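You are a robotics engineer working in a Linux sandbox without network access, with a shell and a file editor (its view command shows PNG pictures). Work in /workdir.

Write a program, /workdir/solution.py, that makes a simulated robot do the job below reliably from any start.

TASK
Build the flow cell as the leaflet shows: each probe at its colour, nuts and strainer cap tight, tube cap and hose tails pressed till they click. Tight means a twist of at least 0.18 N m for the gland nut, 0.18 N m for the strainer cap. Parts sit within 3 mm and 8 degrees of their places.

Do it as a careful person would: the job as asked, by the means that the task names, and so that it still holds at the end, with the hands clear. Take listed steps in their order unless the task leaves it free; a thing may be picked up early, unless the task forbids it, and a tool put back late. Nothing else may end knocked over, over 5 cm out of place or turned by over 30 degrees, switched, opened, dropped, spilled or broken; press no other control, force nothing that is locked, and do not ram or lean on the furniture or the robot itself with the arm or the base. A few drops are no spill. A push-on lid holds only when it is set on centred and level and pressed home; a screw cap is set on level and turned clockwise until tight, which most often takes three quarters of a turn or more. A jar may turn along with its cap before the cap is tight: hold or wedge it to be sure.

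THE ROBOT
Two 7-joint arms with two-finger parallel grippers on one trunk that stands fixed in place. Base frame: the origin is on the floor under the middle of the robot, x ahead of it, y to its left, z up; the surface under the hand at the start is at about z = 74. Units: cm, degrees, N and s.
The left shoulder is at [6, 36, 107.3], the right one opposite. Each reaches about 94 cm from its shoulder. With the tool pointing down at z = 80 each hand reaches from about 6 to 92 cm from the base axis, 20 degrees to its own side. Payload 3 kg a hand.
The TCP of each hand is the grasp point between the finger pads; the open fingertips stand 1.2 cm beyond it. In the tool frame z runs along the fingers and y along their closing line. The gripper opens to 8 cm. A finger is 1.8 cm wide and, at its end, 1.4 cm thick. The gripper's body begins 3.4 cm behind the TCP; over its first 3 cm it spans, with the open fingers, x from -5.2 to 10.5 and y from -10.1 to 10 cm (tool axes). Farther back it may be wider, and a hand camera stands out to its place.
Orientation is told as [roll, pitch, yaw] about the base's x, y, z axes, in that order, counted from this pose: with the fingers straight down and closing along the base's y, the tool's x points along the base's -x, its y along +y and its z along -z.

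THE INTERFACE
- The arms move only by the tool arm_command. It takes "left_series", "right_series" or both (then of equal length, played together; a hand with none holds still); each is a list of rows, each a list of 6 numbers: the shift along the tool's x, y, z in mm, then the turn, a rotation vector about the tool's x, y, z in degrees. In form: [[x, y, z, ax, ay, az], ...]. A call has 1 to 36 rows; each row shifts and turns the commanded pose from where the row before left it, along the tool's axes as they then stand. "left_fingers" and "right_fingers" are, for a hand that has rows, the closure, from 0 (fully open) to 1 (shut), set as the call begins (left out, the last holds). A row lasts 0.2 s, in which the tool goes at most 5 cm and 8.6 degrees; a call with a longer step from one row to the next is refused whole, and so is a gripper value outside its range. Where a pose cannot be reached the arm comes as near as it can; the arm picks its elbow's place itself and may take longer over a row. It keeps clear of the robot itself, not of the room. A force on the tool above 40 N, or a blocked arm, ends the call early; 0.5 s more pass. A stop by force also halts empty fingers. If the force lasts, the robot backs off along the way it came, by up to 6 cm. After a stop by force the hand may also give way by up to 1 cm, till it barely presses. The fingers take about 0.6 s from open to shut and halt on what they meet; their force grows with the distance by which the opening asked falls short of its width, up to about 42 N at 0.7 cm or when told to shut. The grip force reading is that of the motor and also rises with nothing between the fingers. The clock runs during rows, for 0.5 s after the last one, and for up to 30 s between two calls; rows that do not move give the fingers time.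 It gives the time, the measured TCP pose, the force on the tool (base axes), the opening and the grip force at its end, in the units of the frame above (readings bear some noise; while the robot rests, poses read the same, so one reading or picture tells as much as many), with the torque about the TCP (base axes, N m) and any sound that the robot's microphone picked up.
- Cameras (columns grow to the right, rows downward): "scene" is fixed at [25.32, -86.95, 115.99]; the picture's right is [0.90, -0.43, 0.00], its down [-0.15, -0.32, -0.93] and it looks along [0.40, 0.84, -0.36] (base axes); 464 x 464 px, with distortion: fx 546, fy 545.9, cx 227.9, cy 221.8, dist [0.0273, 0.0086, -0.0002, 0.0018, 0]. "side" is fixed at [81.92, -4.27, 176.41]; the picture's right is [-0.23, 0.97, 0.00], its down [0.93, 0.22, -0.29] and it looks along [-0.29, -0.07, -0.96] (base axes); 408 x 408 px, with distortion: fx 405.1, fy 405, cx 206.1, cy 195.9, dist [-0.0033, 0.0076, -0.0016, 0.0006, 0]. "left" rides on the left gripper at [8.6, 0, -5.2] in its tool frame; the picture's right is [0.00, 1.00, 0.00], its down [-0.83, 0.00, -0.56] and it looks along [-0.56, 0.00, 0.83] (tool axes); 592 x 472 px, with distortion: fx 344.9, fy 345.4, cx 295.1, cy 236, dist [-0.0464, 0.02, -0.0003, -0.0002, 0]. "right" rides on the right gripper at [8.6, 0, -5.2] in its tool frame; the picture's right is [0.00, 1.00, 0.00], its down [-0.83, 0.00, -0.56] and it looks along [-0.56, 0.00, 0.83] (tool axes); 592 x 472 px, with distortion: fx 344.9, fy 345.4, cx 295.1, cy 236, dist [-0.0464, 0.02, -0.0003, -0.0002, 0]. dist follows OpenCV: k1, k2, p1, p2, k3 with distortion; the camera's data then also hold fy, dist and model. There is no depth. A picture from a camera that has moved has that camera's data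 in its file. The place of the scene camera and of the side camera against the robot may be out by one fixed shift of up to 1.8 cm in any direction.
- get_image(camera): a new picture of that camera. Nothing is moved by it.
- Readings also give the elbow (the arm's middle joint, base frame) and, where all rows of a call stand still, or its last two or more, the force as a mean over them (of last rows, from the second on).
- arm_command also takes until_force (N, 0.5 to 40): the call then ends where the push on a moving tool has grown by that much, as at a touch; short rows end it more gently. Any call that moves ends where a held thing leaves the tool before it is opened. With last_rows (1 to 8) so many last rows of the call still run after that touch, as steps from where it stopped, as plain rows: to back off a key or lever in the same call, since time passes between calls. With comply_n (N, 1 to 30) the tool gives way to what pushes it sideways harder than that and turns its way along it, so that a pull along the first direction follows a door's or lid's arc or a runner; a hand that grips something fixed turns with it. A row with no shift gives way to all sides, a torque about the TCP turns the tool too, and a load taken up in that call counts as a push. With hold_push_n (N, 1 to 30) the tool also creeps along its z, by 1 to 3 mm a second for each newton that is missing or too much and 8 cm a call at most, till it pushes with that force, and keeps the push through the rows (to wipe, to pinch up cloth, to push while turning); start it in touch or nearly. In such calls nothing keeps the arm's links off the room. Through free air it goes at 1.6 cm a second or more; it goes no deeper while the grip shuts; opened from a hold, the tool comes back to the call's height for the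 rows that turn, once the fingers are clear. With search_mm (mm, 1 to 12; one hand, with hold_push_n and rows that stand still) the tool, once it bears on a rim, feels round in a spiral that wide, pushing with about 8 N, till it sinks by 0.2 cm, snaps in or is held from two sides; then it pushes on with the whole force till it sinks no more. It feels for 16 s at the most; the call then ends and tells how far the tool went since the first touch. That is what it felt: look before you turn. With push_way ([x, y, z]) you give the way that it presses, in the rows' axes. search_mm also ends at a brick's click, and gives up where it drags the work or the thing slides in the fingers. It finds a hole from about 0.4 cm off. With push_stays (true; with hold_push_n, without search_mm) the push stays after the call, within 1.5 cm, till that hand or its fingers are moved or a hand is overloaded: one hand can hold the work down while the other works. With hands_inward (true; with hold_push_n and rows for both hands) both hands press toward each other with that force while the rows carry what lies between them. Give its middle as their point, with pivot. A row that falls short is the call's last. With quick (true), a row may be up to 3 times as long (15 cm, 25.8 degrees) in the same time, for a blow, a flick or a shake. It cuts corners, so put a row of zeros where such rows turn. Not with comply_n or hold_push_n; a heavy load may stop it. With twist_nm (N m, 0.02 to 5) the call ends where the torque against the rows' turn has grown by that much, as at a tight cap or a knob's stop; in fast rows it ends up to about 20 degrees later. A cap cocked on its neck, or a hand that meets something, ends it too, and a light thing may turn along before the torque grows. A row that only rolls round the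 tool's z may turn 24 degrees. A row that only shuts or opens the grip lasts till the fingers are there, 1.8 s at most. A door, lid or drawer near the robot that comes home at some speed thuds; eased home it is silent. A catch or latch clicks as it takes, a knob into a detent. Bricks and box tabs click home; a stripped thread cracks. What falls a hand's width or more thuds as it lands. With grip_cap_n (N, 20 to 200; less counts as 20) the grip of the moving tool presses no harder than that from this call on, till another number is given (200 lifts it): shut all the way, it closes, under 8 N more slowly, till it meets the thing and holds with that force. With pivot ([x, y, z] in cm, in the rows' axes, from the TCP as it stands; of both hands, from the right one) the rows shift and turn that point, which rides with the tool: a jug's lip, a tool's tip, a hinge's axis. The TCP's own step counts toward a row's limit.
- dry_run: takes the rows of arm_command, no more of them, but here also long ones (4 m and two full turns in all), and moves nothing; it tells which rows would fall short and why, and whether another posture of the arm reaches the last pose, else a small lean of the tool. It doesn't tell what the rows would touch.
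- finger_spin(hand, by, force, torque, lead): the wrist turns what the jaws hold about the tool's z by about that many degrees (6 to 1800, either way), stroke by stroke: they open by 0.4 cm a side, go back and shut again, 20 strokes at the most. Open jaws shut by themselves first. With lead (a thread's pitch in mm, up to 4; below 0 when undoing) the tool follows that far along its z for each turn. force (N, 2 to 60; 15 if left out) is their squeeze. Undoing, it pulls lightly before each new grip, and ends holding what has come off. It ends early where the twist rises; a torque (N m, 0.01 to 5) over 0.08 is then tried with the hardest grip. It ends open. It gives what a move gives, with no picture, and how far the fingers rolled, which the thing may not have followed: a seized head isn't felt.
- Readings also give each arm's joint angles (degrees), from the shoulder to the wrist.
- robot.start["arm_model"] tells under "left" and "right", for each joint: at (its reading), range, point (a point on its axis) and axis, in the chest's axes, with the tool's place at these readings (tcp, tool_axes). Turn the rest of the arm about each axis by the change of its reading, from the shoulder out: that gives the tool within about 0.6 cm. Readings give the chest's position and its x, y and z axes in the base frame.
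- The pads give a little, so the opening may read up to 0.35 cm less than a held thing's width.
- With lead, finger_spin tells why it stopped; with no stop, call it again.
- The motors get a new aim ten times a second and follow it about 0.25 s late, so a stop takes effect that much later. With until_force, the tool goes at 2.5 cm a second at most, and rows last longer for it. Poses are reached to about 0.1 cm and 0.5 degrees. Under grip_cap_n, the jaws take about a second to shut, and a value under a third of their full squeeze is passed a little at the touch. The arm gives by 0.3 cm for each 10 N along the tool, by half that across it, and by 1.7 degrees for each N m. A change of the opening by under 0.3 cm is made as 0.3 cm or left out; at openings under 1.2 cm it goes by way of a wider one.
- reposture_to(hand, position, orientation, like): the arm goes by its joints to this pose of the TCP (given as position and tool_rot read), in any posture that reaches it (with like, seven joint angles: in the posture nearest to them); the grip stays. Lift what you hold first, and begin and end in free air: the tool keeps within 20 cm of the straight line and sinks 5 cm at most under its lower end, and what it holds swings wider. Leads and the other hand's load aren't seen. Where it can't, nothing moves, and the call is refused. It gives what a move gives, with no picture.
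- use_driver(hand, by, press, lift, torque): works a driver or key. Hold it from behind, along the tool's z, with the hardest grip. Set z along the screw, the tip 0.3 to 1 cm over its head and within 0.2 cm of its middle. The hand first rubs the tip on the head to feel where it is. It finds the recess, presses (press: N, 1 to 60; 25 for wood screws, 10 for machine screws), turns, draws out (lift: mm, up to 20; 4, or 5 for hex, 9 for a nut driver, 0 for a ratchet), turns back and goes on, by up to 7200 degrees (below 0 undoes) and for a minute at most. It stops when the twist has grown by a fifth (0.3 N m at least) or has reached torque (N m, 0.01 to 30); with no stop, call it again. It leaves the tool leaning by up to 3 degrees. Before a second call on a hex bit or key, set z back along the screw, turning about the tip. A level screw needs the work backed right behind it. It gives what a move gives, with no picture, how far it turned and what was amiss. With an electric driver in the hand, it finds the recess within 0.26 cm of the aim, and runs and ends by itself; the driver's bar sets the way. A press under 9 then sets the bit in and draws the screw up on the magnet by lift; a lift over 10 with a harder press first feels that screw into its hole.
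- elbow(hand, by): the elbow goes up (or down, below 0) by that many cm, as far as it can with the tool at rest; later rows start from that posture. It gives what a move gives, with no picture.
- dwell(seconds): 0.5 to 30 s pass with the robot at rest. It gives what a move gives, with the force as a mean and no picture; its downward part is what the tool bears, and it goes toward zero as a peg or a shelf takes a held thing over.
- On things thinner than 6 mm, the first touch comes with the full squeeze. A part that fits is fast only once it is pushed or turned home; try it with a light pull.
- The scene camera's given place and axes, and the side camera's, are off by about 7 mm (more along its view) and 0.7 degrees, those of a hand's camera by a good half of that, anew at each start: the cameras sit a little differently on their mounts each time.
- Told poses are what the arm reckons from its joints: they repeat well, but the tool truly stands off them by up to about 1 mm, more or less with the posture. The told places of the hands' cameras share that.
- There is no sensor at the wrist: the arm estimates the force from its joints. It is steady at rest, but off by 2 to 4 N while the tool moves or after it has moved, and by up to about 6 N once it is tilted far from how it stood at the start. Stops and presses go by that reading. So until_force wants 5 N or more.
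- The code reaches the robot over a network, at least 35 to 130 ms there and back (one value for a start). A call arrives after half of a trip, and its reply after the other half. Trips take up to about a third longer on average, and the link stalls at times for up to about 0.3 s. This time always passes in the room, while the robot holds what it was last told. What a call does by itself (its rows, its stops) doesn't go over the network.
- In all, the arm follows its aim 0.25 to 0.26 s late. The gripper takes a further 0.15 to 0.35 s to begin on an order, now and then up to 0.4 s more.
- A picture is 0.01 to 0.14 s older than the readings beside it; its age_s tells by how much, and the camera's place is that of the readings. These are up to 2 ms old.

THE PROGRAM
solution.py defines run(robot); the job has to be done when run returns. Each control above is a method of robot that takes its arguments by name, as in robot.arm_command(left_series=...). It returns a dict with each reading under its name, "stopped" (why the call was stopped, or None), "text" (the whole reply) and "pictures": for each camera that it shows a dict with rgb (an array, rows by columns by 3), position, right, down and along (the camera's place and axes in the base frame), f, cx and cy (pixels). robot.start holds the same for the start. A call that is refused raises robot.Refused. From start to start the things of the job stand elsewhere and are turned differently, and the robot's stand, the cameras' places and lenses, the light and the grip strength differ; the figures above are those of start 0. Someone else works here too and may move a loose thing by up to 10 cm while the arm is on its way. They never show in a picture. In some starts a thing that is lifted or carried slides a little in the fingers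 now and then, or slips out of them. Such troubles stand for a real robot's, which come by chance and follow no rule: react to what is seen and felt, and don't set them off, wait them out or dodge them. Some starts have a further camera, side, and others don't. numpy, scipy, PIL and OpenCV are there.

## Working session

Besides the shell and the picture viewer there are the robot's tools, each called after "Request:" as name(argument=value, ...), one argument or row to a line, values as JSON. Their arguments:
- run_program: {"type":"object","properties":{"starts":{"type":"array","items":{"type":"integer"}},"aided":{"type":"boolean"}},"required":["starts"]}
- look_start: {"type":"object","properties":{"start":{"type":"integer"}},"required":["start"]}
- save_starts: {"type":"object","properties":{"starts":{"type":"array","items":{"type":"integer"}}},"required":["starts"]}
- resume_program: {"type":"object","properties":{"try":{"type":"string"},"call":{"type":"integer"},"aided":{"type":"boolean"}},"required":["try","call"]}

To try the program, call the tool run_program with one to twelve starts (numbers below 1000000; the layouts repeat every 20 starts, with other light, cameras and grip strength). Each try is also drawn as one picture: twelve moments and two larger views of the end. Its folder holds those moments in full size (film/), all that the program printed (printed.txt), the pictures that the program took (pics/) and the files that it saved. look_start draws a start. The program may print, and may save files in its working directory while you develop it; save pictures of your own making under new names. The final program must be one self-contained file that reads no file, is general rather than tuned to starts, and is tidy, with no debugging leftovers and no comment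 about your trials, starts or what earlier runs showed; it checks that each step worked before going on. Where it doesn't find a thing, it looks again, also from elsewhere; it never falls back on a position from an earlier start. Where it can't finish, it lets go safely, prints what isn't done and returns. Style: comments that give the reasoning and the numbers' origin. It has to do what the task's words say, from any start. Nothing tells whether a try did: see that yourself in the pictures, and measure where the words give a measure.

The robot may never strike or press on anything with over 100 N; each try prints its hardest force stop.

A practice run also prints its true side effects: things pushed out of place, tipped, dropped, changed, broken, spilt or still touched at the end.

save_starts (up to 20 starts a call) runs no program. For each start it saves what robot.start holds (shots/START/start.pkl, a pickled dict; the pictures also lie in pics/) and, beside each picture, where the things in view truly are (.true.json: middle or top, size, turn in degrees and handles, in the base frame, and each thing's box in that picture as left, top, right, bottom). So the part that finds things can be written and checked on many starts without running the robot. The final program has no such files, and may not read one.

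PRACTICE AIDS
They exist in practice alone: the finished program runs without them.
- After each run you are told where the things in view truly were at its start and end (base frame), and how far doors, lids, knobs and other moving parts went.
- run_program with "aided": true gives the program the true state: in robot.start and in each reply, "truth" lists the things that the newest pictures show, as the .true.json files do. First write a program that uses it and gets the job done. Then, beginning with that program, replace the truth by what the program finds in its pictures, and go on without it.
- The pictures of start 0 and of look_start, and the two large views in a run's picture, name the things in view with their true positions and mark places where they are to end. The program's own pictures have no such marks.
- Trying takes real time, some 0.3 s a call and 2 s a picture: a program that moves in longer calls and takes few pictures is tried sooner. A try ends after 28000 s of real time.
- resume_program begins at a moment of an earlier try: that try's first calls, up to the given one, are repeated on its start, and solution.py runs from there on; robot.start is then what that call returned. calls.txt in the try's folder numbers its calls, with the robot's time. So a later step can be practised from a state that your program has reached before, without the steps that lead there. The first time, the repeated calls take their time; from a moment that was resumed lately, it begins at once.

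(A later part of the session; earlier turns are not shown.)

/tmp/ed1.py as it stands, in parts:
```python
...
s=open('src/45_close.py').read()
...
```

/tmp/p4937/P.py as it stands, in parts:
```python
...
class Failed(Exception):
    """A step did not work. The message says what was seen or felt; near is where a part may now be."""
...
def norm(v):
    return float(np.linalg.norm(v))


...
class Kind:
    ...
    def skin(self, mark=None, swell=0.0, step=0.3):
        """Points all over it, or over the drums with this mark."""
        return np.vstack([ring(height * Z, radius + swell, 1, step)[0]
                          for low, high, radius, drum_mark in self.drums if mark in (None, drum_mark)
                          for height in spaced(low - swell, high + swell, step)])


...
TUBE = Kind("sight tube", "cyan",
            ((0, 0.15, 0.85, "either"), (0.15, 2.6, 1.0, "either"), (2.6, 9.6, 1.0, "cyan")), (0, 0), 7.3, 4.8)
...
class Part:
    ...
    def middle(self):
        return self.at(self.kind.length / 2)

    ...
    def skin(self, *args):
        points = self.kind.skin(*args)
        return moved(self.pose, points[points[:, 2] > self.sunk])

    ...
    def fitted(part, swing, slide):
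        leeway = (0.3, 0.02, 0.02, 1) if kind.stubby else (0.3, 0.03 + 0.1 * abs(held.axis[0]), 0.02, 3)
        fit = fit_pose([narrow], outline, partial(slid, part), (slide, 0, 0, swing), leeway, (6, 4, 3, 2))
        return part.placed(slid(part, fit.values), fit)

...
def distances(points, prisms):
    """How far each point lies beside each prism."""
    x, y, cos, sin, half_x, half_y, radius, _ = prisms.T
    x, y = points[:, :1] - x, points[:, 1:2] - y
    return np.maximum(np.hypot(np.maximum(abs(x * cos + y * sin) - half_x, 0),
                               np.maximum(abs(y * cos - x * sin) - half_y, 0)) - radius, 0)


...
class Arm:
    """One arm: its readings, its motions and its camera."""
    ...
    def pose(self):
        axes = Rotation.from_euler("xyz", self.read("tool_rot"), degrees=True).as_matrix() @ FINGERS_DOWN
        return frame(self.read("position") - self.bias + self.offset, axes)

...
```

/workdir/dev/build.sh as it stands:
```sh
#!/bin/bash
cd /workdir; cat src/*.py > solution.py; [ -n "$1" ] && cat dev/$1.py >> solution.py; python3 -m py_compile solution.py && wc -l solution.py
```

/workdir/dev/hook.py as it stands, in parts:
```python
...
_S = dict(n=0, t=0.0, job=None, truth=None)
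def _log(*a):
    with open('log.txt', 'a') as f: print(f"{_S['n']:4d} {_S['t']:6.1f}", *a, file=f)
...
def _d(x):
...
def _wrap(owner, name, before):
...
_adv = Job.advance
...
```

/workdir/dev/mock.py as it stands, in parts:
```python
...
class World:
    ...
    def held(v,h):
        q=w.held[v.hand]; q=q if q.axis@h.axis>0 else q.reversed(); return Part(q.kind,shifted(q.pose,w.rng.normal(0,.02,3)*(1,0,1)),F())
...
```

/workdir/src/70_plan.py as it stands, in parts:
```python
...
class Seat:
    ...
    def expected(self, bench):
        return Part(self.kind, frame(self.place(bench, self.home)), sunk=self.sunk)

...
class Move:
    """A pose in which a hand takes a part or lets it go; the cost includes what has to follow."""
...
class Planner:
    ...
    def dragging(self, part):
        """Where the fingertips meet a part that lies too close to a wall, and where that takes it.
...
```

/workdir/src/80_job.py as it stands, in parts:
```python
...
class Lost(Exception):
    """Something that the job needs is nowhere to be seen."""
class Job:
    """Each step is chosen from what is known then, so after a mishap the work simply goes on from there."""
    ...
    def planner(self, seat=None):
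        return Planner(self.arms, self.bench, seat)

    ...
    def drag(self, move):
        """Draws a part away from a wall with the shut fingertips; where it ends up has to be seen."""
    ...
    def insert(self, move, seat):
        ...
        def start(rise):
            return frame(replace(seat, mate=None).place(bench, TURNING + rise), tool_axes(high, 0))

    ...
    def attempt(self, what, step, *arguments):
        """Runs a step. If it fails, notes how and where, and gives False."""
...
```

```bash
cd /workdir; python3 - <<'E'
import sys,re; sys.path.insert(0,'dev'); from ed import sub
sub(70,"cost -= 10 * np.minimum(distances(freed.skin(), walls).min(1), 10).mean() ** 0.5","cost -= 10 * np.minimum(distances(freed.skin(), walls).min(1), 8).mean()")
sub(70,"(20, 0.45 * part.kind.radius","(15, 0.45 * part.kind.radius")
E
python3 dev/t51.py; cat dev/falls.py; python3 dev/falls.py 016
```

```text
141 [76.08 -4.07 75.11] fetch inf None 1.3s
  blockers [] 1.3s
  drag 35.61371951018553 ('right', array([76.11, -3.67, 77.1 ]), array([165.,  36.]), array([ 0., -4.,  0.])) 19.0s
  then 20.00880521981854 [ 59.2 -14.1]
140 [ 51.95 -13.75  76.3 ] fetch inf None 0.6s
  blockers [] 0.6s
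  drag -11.905975230028396 ('left', array([ 51.76, -13.45,  78.08]), array([-90.,  12.]), array([2.  , 3.46, 0.  ])) 9.8s
  then 1.1217570704665496 [-60.   0.]
124 [ 82.68 -13.47  75.05] fetch inf None 0.6s
  blockers [] 0.6s
  drag 55.706072048171535 ('right', array([ 83.09, -13.25,  77.16]), array([-180.,   36.]), array([-3.46, -2.  ,  0.  ])) 10.0s
  then inf None
  drag -29.259376210753544 ('right', array([ 81.66, -11.27,  75.79]), array([-180.,   36.]), array([-2.  , -3.46,  0.  ])) 12.2s
  then 11.927865729293481 [-67.26  -8.04]
import glob,re,pickle,numpy as np
NM={'seal':'seal','probe':'probe','nut':'nut','screen':'screen','strainer cap':'strainer cap','sight tube':'sight tube','float':'float','tube cap':'tube cap','hose tail':'hose tail'}
import sys
for f in sorted(glob.glob(f'/workdir/runs/{sys.argv[1]}*/log.txt')):
    run=f.split('/')[3]; L=open(f).read().split('\n'); ns=sorted(int(g[-7:-3]) for g in glob.glob(f'/workdir/runs/{run}/look*.pk'))
    for i,l in enumerate(L):
        m=re.match(r"\s*(\d+)\s+([\d.]+)\s+([lr]) (\d+) (\{.*\})?\s*\[([^\]]*)\]",l)
        if m: pos=np.array(m[6].split(),float); n=int(m[1])
        if '!!' in l and 'slipped out' in l:
            name=re.search(r"the ([a-z ]*) slipped",l)[1]; key=[k for k in NM if k in name][0]
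            before=[]; 
            for k in [k for k in ns if k<n]:
                before+=[np.array(t['centre']) for t in pickle.load(open(f'/workdir/runs/{run}/look{k:04d}.pk','rb'))['truth'] if key in t['name'] and 'holder' not in t['name']]
            out=None
            for k in [k for k in ns if k>n][2:20]:
                T=[t for t in pickle.load(open(f'/workdir/runs/{run}/look{k:04d}.pk','rb'))['truth'] if key in t['name'] and 'holder' not in t['name'] and min([np.linalg.norm(np.array(t['centre'])-b) for b in before]+[9])>.4]
                if T: out=min(T,key=lambda t:np.linalg.norm(np.array(t['centre'])-pos)); break
            print(run[-3:],n,name.ljust(13),(L[i-1].split('DROP')[1].split(name)[1].split()[0] if 'DROP' in L[i-1] else 'REAL').ljust(8),pos.round(0),out and (k,out['centre'],out['tilt'],round(float(np.linalg.norm((np.array(out['centre'])-pos)[:2])),1)))
124 172 red probe     transit  [68. -8. 94.] (179, [82.8, -13.6, 75.0], 94, 15.9)
124 457 screen        transit  [65. -6. 92.] (463, [61.2, -8.5, 76.3], 91, 4.8)
124 510 strainer cap  transit  [66.  2. 91.] (516, [47.4, -8.3, 75.6], 180, 21.6)
124 631 float         REAL     [ 62. -26.  89.] (637, [31.1, -22.2, 0.6], 90, 30.8)
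124 712 tube cap      transit  [ 67. -25.  89.] (718, [66.4, -30.3, 75.2], 180, 5.5)
124 863 hose tail     transit  [ 62. -15.  93.] None
125 59 seal          REAL     [50. 24. 84.] (75, [50.0, 24.2, 88.0], 0, 0.0)
125 102 seal          transit  [67. 12. 89.] (117, [65.3, 11.0, 88.0], 180, 2.1)
125 193 nut           lift     [64. 21. 86.] (209, [61.5, 30.0, 88.6], 0, 8.9)
125 370 screen        transit  [ 49. -14.  93.] (376, [48.2, -13.0, 79.2], 56, 0.8)
125 462 strainer cap  descent  [ 46. -10.  87.] (469, [-20.4, 52.4, 1.7], 90, 91.5)
125 642 tube cap      transit  [65. -5. 89.] (648, [65.2, -5.1, 76.1], 0, 0.2)
127 318 screen        descent  [72.  4. 87.] (325, [71.5, 3.8, 78.5], 0, 0.1)
127 383 sight tube    lift     [ 70. -24.  92.] None
129 141 red probe     REAL     [68. 45. 88.] (157, [68.1, 45.1, 91.7], 0, 0.2)
129 330 screen        lift     [ 61. -16.  88.] (337, [64.9, -17.7, 75.4], 90, 3.7)
129 437 strainer cap  lift     [ 60. -21.  89.] (443, [58.8, -18.0, 76.2], 90, 3.6)
129 520 sight tube    descent  [65. 17. 90.] (527, [65.0, 17.4, 80.6], 0, 0.1)
129 698 tube cap      transit  [65. 17. 90.] (705, [65.2, 15.1, 79.4], 10, 2.3)
140 39 seal          REAL     [50. 14. 88.] (46, [49.1, 14.2, 74.9], 90, 0.8)
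140 112 seal          REAL     [48.  0. 84.] (123, [44.9, -6.3, 74.8], 0, 7.2)
140 142 seal          transit  [ 52. -14.  89.] (148, [52.0, -13.7, 76.2], 0, 0.8)
140 251 blue probe    REAL     [ 67. -16.  94.] (258, [69.9, -13.7, 79.4], 94, 3.6)
141 62 seal          transit  [60. 19. 89.] (68, [59.6, 18.7, 74.8], 0, 0.1)
141 173 red probe     transit  [66. 13. 94.] (179, [41.7, 13.5, 75.0], 94, 24.6)
141 384 screen        transit  [63. -8. 92.] (390, [71.3, -16.0, 75.8], 99, 11.6)
141 440 strainer cap  transit  [63. -8. 90.] (446, [61.9, -13.8, 76.1], 151, 5.4)
141 665 hose tail     transit  [67. -8. 92.] (680, [55.7, -16.9, 88.3], 87, 14.1)
146 59 seal          lift     [62. 20. 87.] (75, [59.4, 46.4, 88.0], 0, 26.9)
146 384 sight tube    lift     [ 73. -27.  92.] (399, [73.1, -27.0, 92.1], 0, 0.1)
146 501 hose tail     transit  [64. -4. 95.] None
152 260 nut           transit  [67. -0. 90.] (266, [55.9, 9.1, 75.5], 90, 14.7)
152 365 strainer cap  transit  [66. -6. 91.] (371, [59.8, -7.7, 76.1], 149, 6.6)
152 505 sight tube    descent  [ 68. -19.  90.] (511, [68.0, -18.6, 80.6], 0, 0.2)
152 620 hose tail     descent  [63.  5. 83.] None
```

```bash
cd /workdir; cat > dev/drops.py <<'E'
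# ---- dev only: injected drops, armed at each grip
_rng = None; _armed = {}; _cnt = Counter(); _S['seat'] = None; _S['force_drag'] = None
for _n in 'drag check_mate'.split(): _wrap(Job, _n, True)
_grip = Arm.grip
def _grip2(s, held):
    _grip(s, held); seat = _S['seat']; _armed.pop(s.name, None)
    if _rng.random() < (0.75, 0.3, 0.1, 0)[min(3, _cnt[seat])]:
        _armed[s.name] = (str(_rng.choice(['lift', 'transit', 'descent'], p=[.42, .48, .10])), _rng.uniform(.25, 1))
Arm.grip = _grip2
_send = Arm.send
def _send2(s, rows, gap=None, **o):
    job = _S['job']
    if s.held and s.name in _armed and 'until_force' not in o and gap is None and not all(a.held for a in job.arms):
        phase, u = _armed[s.name]; d = s.aim[:3, 3] - s.pose[:3, 3]
        now = 'transit' if norm(d[:2]) > 6 else 'lift' if d[2] > 4 and norm(d[:2]) < 2 else 'descent' if d[2] < -3 and norm(d[:2]) < 2 else None
        if now == phase:
            del _armed[s.name]; _cnt[_S['seat']] += 1
            moving = [r for r in rows if any(r)]; k = max(0, int(u * len(moving)) - 2); held, s.held = s.held, None
            if k: _send(s, moving[:k])
            _send(s, moving[k:k + 2], gap=s.gap + 1.0); _send(s, [[0] * 6] * 2, gap=0)
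            s.aim = s.pose; _log('## DROP', held.kind.name, phase, round(u, 2), s.aim[:3, 3]); print('## DROP', held.kind.name, phase, s.aim[:3, 3].round(1), 't', round(_S['t']))
            _S['force_drag'] = _rng.choice(['behind', 'top', None], p=[.08, .10, .82])
            raise Failed(f"the {held.kind.name} slipped out of the {s.name} hand", near=s.aim[:3, 3])
    return _send(s, rows, gap, **o)
Arm.send = _send2
_caf = Job.choose_and_fetch
def _caf2(s, seat):
    mode, _S['force_drag'] = _S['force_drag'], None
    parts = [p for p in s.bench.loose if p.kind is seat.kind and (p.lying or p.kind.stubby) and p.middle[2] < 77.5]
    if mode and parts:
        pl = s.planner(seat); t = pl.touching
        if mode == 'top': pl.touching = lambda point, *a: t(point, *a) if norm((point - parts[-1].middle)[:2]) < 1 else Move()
        move = pl.dragging(parts[-1])
        if move.arm:
            print('## FORCED DRAG', mode, parts[-1].kind.name, parts[-1].middle.round(1), '->', move.part.middle.round(1)); _log('## FORCED DRAG', mode, _d(parts[-1]), _d(move.part))
            return s.drag(move)
    return _caf(s, seat)
Job.choose_and_fetch = _caf2
def _tighten(s, seat): seat.done = True
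Job.tighten = _tighten
_run3 = run
def run(robot):
    global _rng
    _rng = np.random.default_rng(int(abs(np.array(robot.start['pictures']['scene']['rgb'], float).sum())))
    _run3(robot)
_gone = set()
_cm = Job.check_mate
def _cm2(s, view, seat):
    if seat.mate not in _gone: _cm(s, view, seat)
Job.check_mate = _cm2
def _adv3(s, seat):
    if _S['t'] > 2300: raise Lost('dev time limit')
    if _S['seat'] is not seat: _log('## SEAT', seat); _S['t0'] = _S['t']; _S['seat'] = seat; print('## SEAT', seat, 't', round(_S['t']))
    try:
        if _S['t'] - _S['t0'] > 260 + 90 * _cnt[seat]: raise Lost('seat time limit')
        return _adv(s, seat)
    except Lost as e:
        print('## GIVEN UP', seat, e); _log('## GIVEN UP', seat, e); _gone.add(seat); s.doubts.clear()
        for a in s.arms:
            if a.held: s.attempt('x', s.put_down, a)
        s.bench.fitted[seat] = seat.expected(s.bench); seat.done = True
        for q in s.seats:
            if q.mate is seat and seat.kind is TUBE: q.done = True; s.bench.fitted[q] = q.expected(s.bench)
Job.advance = _adv3
E
cat dev/hook.py dev/drops.py > dev/hookdrops.py; dev/build.sh hookdrops; cat /tmp/mockstress.py; sed -n 1,200p dev/mock.py
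```

```text
2485 solution.py
import re,sys
src=open('/workdir/dev/mock.py').read()
src=src.replace("for s in range(int(sys.argv[1])","exec(open('/workdir/dev/hookstress.py').read().replace('_pk.dump(','(lambda *a:0)(').replace(\"open(f\\\"look{_S['n']:04d}.pk\\\", 'wb')\",'0').replace(\"'log.txt'\",\"'/tmp/log.txt'\"),P.__dict__)\nfor s in range(int(sys.argv[1])").replace("w=World(s); patch(w);","w=World(s); w.start['pictures']={'scene':{'rgb':[s]}}; P._S['t']=0; patch(w);")
sys.path.insert(0,'/workdir/dev'); exec(src)
"""kinematic mock with patched vision: python3 dev/mock.py 20 30 [fault rate] [seed] [v]"""
from prog import *
import io,contextlib,traceback
PP={**load('dev/parts20.pkl'),**load('dev/parts30.pkl')}; K={k.name:k for k in KINDS}
RATE=float(sys.argv[3]) if len(sys.argv)>3 else 0; SEED=int(sys.argv[4]) if len(sys.argv)>4 else 0; VERB=len(sys.argv)>5
class FV:
    def __init__(s,pic,mount,gap,offset=0.): s.tool=shifted(pic['tool'],offset); s.set_mount(mount); s.hand=pic['hand']
    def set_mount(s,m): s.pose=s.tool@m; s.eye=s.pose[:3,3]
    def without(s,p): list(p); return s
    def sees(s,pts):
        c=moved(inverse(s.pose),pts); return (c[:,2]>1)&(abs(c[:,0])<.84*c[:,2])&(abs(c[:,1])<.67*c[:,2])
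class World:
    class Refused(Exception): pass
    def __init__(w,s):
        w.rng=np.random.default_rng(s+1000*SEED); w.B=bench_of(s); w.B.loose=[Part(K[n],p) for n,p in PP[s]]; w.seats=leaflet_steps(['blue','yellow','red'])
        st=start(s); w.T={h:Arm(None,h,st).pose for h in SIDE}; w.gap={h:8. for h in SIDE}; w.held={h:None for h in SIDE}; w.t=0; w.force={h:np.zeros(3) for h in SIDE}
        w.turned=Counter(); w.clicked=set(); w.log=[]; w.pics=0; w.joints={h:HOME_JOINTS for h in SIDE}; w.start=w.reply(None); w.sink=0
    def reply(w,stopped,**k):
        o=dict(stopped=stopped,text=str(stopped),time_s=w.t,**k)
        for h in SIDE:
            o[h+'_position']=w.T[h][:3,3]+w.rng.normal(0,.01,3); o[h+'_tool_rot']=Rotation.from_matrix(w.T[h][:3,:3]@FINGERS_DOWN).as_euler('xyz',degrees=True)
            o[h+'_finger_gap']=w.gap[h]; o[h+'_ft_torque']=[0,0,0]; o[h+'_finger_force']=0; o[h+'_ft_force']=w.force[h]+w.rng.normal(0,.5,3); o[h+'_joint angles']=w.joints[h]
        return o
    def get_image(w,camera): w.pics+=1; return dict(pictures={camera:dict(tool=w.T[camera].copy(),hand=camera)})
    def seat_under(w,p):
        if p.kind.alike and p.axis[2]<0: p=p.reversed()
        for q in w.seats:
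            if q.kind is p.kind and q not in w.B.fitted and norm((q.place(w.B,80)-p.at(0))[:2])<.3 and p.axis[2]>.98 and (not q.mate or q.mate in w.B.fitted): return q,p
        return None,p
    def land(w,p,spread):
        q,p=w.seat_under(p)
        if q and (p.at(0)[2]<q.entry or q in w.clicked):
            w.B.fitted[q]=Part(p.kind,frame(q.place(w.B,q.home if p.kind is FLOAT or q in w.clicked else 79.33 if p.kind is NUT else q.let_go))); return
        k=p.kind; tip=np.degrees(np.arctan2(k.drums[0][2],k.length/2))
        for i in range(200):
            m=p.middle+w.rng.normal(0,spread+i*.05,3); ax=p.axis if spread<.5 else unit(w.rng.normal(0,1,3))
            ax=Z if angle_between(ax,Z)<tip else -Z if k.stubby and angle_between(ax,-Z)<tip else unit(ax*(1,1,0))
            if k.alike and ax[2]<0: ax=Z
            m[2]=w.B.floor_at(m)+(k.length/2 if ax[2] else k.radius); n=Part(k,along(m-k.length/2*ax,ax))
            if m[0]>44 and room(n.skin()+.03*Z,(1,1),w.B.obstacles())>0.005: break
        w.B.loose.append(n)
    def fingers(w,h,g):
        if g>w.gap[h]+.1 and w.held[h]:
            p=w.held[h]; w.held[h]=None
            if isinstance(p,Part) and not any(w.held.values()): w.land(p.carried(w.T[h]),.03)
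        if w.held[h]: return
        if g<w.gap[h]:
            o=[x for x in SIDE if x!=h][0]
            for tag,p in [(p,p) for p in w.B.loose]+list(w.B.fitted.items())[::-1]+([(None,w.held[o].carried(w.T[o]))] if isinstance(w.held[o],Part) else []):
                q=p.carried(inverse(w.T[h])); hh=np.clip((.5*Z-q.at(0))@q.axis,0,q.kind.length)
                if endwise(q): hh=q.kind.length/2
                if abs(q.at(hh)[1])>w.gap[h]/2 or norm(q.at(hh)[::2])>2: continue
                ax=Y*np.sign(q.axis[1]) if endwise(q) else unit(q.axis*(1,0,1)); q=q.placed(along(q.at(hh)*(1,0,1)-hh*ax,ax))
                if contact(q)[1]>0 and contact(q)[0]>g:
                    w.gap[h]=contact(q)[0]-.05
                    if isinstance(tag,Seat): w.held[h]=tag
                    else:
                        w.held[h]=q
                        if tag: w.B.loose.remove(tag)
                    return
        w.gap[h]=g
    def arm_command(w,**k):
        h='left' if 'left_series' in k else 'right'; rows=k[h+'_series']; heard={}; assert 1<=len(rows)<=36; stop=None
        for r in rows:
            if norm(r[:3])>50 or norm(r[3:])>(24 if norm(r[3:5])<1e-9 else 8.6): raise w.Refused('long row')
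        if h+'_fingers' in k: w.fingers(h,8*(1-k[h+'_fingers']))
        if 'search_mm' in k: w.T[h]=raised(w.T[h],-.3); w.t+=4; w.free=True; return w.reply('sank')
        rim=w.rng.random()<.3+RATE
        for r in rows:
            w.t+=.2; old=w.T[h]; new=old@frame(np.array(r[:3])/10,turn(r[3:])); p=w.held[h]
            if isinstance(p,Seat):
                w.turned[p]+=r[5]; w.B.fitted[p]=Part(p.kind,frame(p.place(w.B,p.home+.43*max(0,1-w.turned[p]/1000))))
                if w.turned[p]>1000: w.T[h]=new; stop='torque'; break
            floor=None; q=None
            if isinstance(p,Part):
                q,n=w.seat_under(p.carried(new)); o=p.carried(old); low=n.skin()[:,2].min()
                floor=(q.home if q in w.clicked or q.kind is FLOAT else 79.33 if q.kind is NUT else q.let_go) if q else w.B.floor_at(n.middle)
                if q and rim and 'until_force' in k and o.skin()[:,2].min()>q.entry-.05 and q.kind not in PROBES.values(): floor=q.entry
            elif w.gap[h]<.3:
                low=moved(new,finger_points(0.))[:,2].min()
                for s,f in w.B.fitted.items():
                    if s.finish=='click' and norm((f.middle-new[:3,3])[:2])<1.5: q,floor=s,f.at(f.kind.length)[2]
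            w.force[h]=np.zeros(3)
            if floor is not None and low<floor-1e-3:
                new=raised(new,floor-low)
                if 'until_force' in k: w.T[h]=new; stop='force'; w.sink=0; break
                w.sink+=floor-low; w.force[h]=Z*33*w.sink
                if q and q.finish=='click' and w.sink>.65 and w.rng.random()>3*RATE and q not in w.clicked:
                    w.clicked.add(q); heard=dict(heard='snap'); w.force[h]*=0
                    if q in w.B.fitted: w.B.fitted[q]=q.expected(w.B)
            w.T[h]=new
            if new[2,3]<92 or new[0,3]>66:
                c=room(moved(new,np.vstack([HAND_BODY,finger_points(round(w.gap[h]+.1,1))])),(1,1),w.B.obstacles())
                if c==0 and not p and w.gap[h]>.3:
                    w.log.append(f'HIT {h}{new[:3,3].round(0)}' if 'until_force' not in k else 'touch'); w.T[h]=old; stop='blocked'; break
            if Arm(None,h,w.start).posture(new)[1]>72: w.log.append(f'REACH{new[:3,3].round(0)}')
            if isinstance(p,Part) and norm(r[:3])>15 and sum(map(bool,w.held.values()))==1 and w.rng.random()<RATE/12:
                if w.rng.random()<.5: w.held[h]=None; w.gap[h]=0; w.land(p.carried(new),3); w.log.append('slip:'+p.kind.name); stop='left the tool'; break
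                n=p.carried(frame(-new[2,:3]*w.rng.uniform(.1,.5)*(1,0,1)))
                if contact(n)[1]>.2 and contact(n)[0]==contact(p)[0]: w.held[h]=n; w.log.append('slide')
            if not p and w.rng.random()<RATE/10 and r[2]>3:
                for n in w.B.loose:
                    if norm(n.middle-new[:3,3])<9: w.B.loose.remove(n); w.land(n,4 if n.lying else .49); w.log.append('moved:'+n.kind.name); break
        w.t+=.6; return w.reply(stop,**heard)
def patch(w):
    F=lambda v=None:Fit(np.array(v if v is not None else []),90,100); xyy=lambda T:[*T[:2,3],bearing(T[:3,0])]
    seen=lambda vs,p:any(v.sees(p.middle[None])[0] for v in vs)
    noisy=lambda p:Part(p.kind,shifted(p.pose,w.rng.normal(0,.02,3)),F())
    P.View=FV; P.find_leaflet=lambda v:F(xyy(w.B.leaflet)); P.find_block=lambda v:F(xyy(w.B.block)); P.find_tray=lambda v,s:F(xyy(w.B.trays[s]))
    P.spot_block=lambda c:np.array(xyy(w.B.block)); P.calibrate=lambda v,b:(TOLD_MOUNT,F([*xyy(w.B.block),0])); P.label_colours=lambda v,b:['blue','yellow','red']
    def find_parts(vs,want,b,known,on):
        want=Counter(want); o=[]
        for p in w.B.loose:
            if want[p.kind]>0 and seen(vs,p) and all(norm(p.middle-q.middle)>.7 for q in known) and w.rng.random()>RATE/2: o.append(noisy(p)); want[p.kind]-=1
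        return o
    P.find_parts=find_parts
    P.relocate=lambda vs,p,f:next((noisy(q) for q in w.B.loose if q.kind is p.kind and seen(vs,q) and norm(q.middle-p.middle)<1.5 and w.rng.random()>RATE/3),None)
    def held(v,h):
        q=w.held[v.hand]; q=q if q.axis@h.axis>0 else q.reversed(); return Part(q.kind,shifted(q.pose,w.rng.normal(0,.02,3)*(1,0,1)),F())
    P.refit_held=held; P.refit=lambda vs,p,*a:p.placed(p.pose,F())
    def block(vs,b,near):
        assert vs[0].sees(moved(b,[near]))[0],'port out of view'; return w.B.block,F()
    P.refit_block=block
    P.find_in_port=lambda vs,p,d:next((noisy(q) for q in w.B.fitted.values() if q.kind is p.kind and seen(vs,q) and norm((q.middle-p.middle)[:2])<1 and w.rng.random()>RATE),None)
for s in range(int(sys.argv[1]),int(sys.argv[2])):
    w=World(s); patch(w); t0=time.time(); buf=io.StringIO()
    try:
        with contextlib.redirect_stdout(buf): P.run(w)
    except Exception: print(traceback.format_exc()[-900:])
    out=buf.getvalue().strip().split('\n'); ok=len(w.B.fitted)==16 and len(w.clicked)==3 and sum(t>1000 for t in w.turned.values())==4
    print(s-20,'OK' if ok else f'BAD {[str(q) for q in w.seats if q not in w.B.fitted]} {len(w.clicked)} {[round(t) for t in w.turned.values()]}',f'sim {w.t:.0f}s cpu {time.time()-t0:.0f}s pics {w.pics} msgs {len(out)-1}',dict(Counter(w.log)),out[-1][:100],flush=True)
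    if VERB or not ok or (RATE==0 and len(out)>1): print('   '+'\n   '.join(f'{n}x {l}' for l,n in Counter(out[:-1]).items()))
```

```bash
cd /workdir; sed 's/hookstress/hookdrops/' /tmp/mockstress.py > /tmp/mockdrops.py; sed -i 's/w.start\[/P._cnt.clear(); w.start[/' /tmp/mockdrops.py; (timeout 500 python3 /tmp/mockdrops.py 20 22 > /tmp/m1.txt 2>&1 &  timeout 500 python3 /tmp/mockdrops.py 33 35 > /tmp/m2.txt 2>&1; wait); cut -c1-220 /tmp/m1.txt | grep -v "SEAT\|DROP\|slipped" ; cut -c1-220 /tmp/m2.txt | grep -v "SEAT\|DROP\|slipped"; grep -c DROP /tmp/m1.txt /tmp/m2.txt
```

```text
0 BAD [] 3 [] sim 1034s cpu 78s pics 198 msgs 58 {'HIT left[68. 30. 84.]': 1} sim 1034s calls 749 cpu 76s
   1x ## FORCED DRAG behind seal [73.3 14.5 74.8] -> [75.3 17.9 74.8]
   1x ## FORCED DRAG behind seal [63.2 -2.9 74.8] -> [65.2  0.6 74.8]
   1x ## FORCED DRAG top nut [64.2  0.1 75.3] -> [60.2  0.1 75.3]
   1x The flow cell is built.
1 BAD [] 3 [] sim 1108s cpu 101s pics 227 msgs 62 {} sim 1108s calls 1568 cpu 177s
   1x ## FORCED DRAG top nut [61.  25.1 75.8] -> [57.5 27.1 75.8]
   1x At the screen at the strainer port: it is not to be seen in its place
   1x ## FORCED DRAG top strainer cap [ 60.7 -19.5  76.1] -> [ 64.1 -21.5  76.1]
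   1x ## FORCED DRAG top tube cap [ 60.  -27.4  75.3] -> [ 63.5 -29.4  75.3]
   1x At the hose tail at the out port: it is not to be seen in its place
   1x The flow cell is built.
<string>:23: UserWarning: Gimbal lock detected. Setting third angle to zero since it is not possible to uniquely determine all angles.
13 BAD [] 3 [] sim 1089s cpu 59s pics 222 msgs 62 {'HIT left[73. 43. 83.]': 1} sim 1089s calls 791 cpu 58s
   1x ## FORCED DRAG behind seal [71.8 37.5 75.3] -> [68.3 35.5 75.3]
   1x At the blue probe at probe port 1: it is not to be seen in its place
   1x ## FORCED DRAG behind tube cap [ 65.6 -18.4  75.3] -> [ 67.6 -21.9  75.3]
   2x At the hose tail at the out port: it is not to be seen in its place
   1x The flow cell is built.
14 BAD [] 3 [] sim 852s cpu 31s pics 171 msgs 47 {} sim 852s calls 1427 cpu 88s
   1x At the yellow probe at probe port 2: it is not to be seen in its place
   1x ## FORCED DRAG behind nut [68.3 18.3 75.8] -> [70.3 21.8 75.8]
   1x The flow cell is built.
/tmp/m1.txt:39
/tmp/m2.txt:34
```

```bash
cd /workdir; rm -rf src_017; cp -r src src_017; dev/build.sh hookdrops; df -h /workdir | tail -1
```

```text
2485 solution.py
/dev/vda        252G  4.9G   77G   7% /
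```

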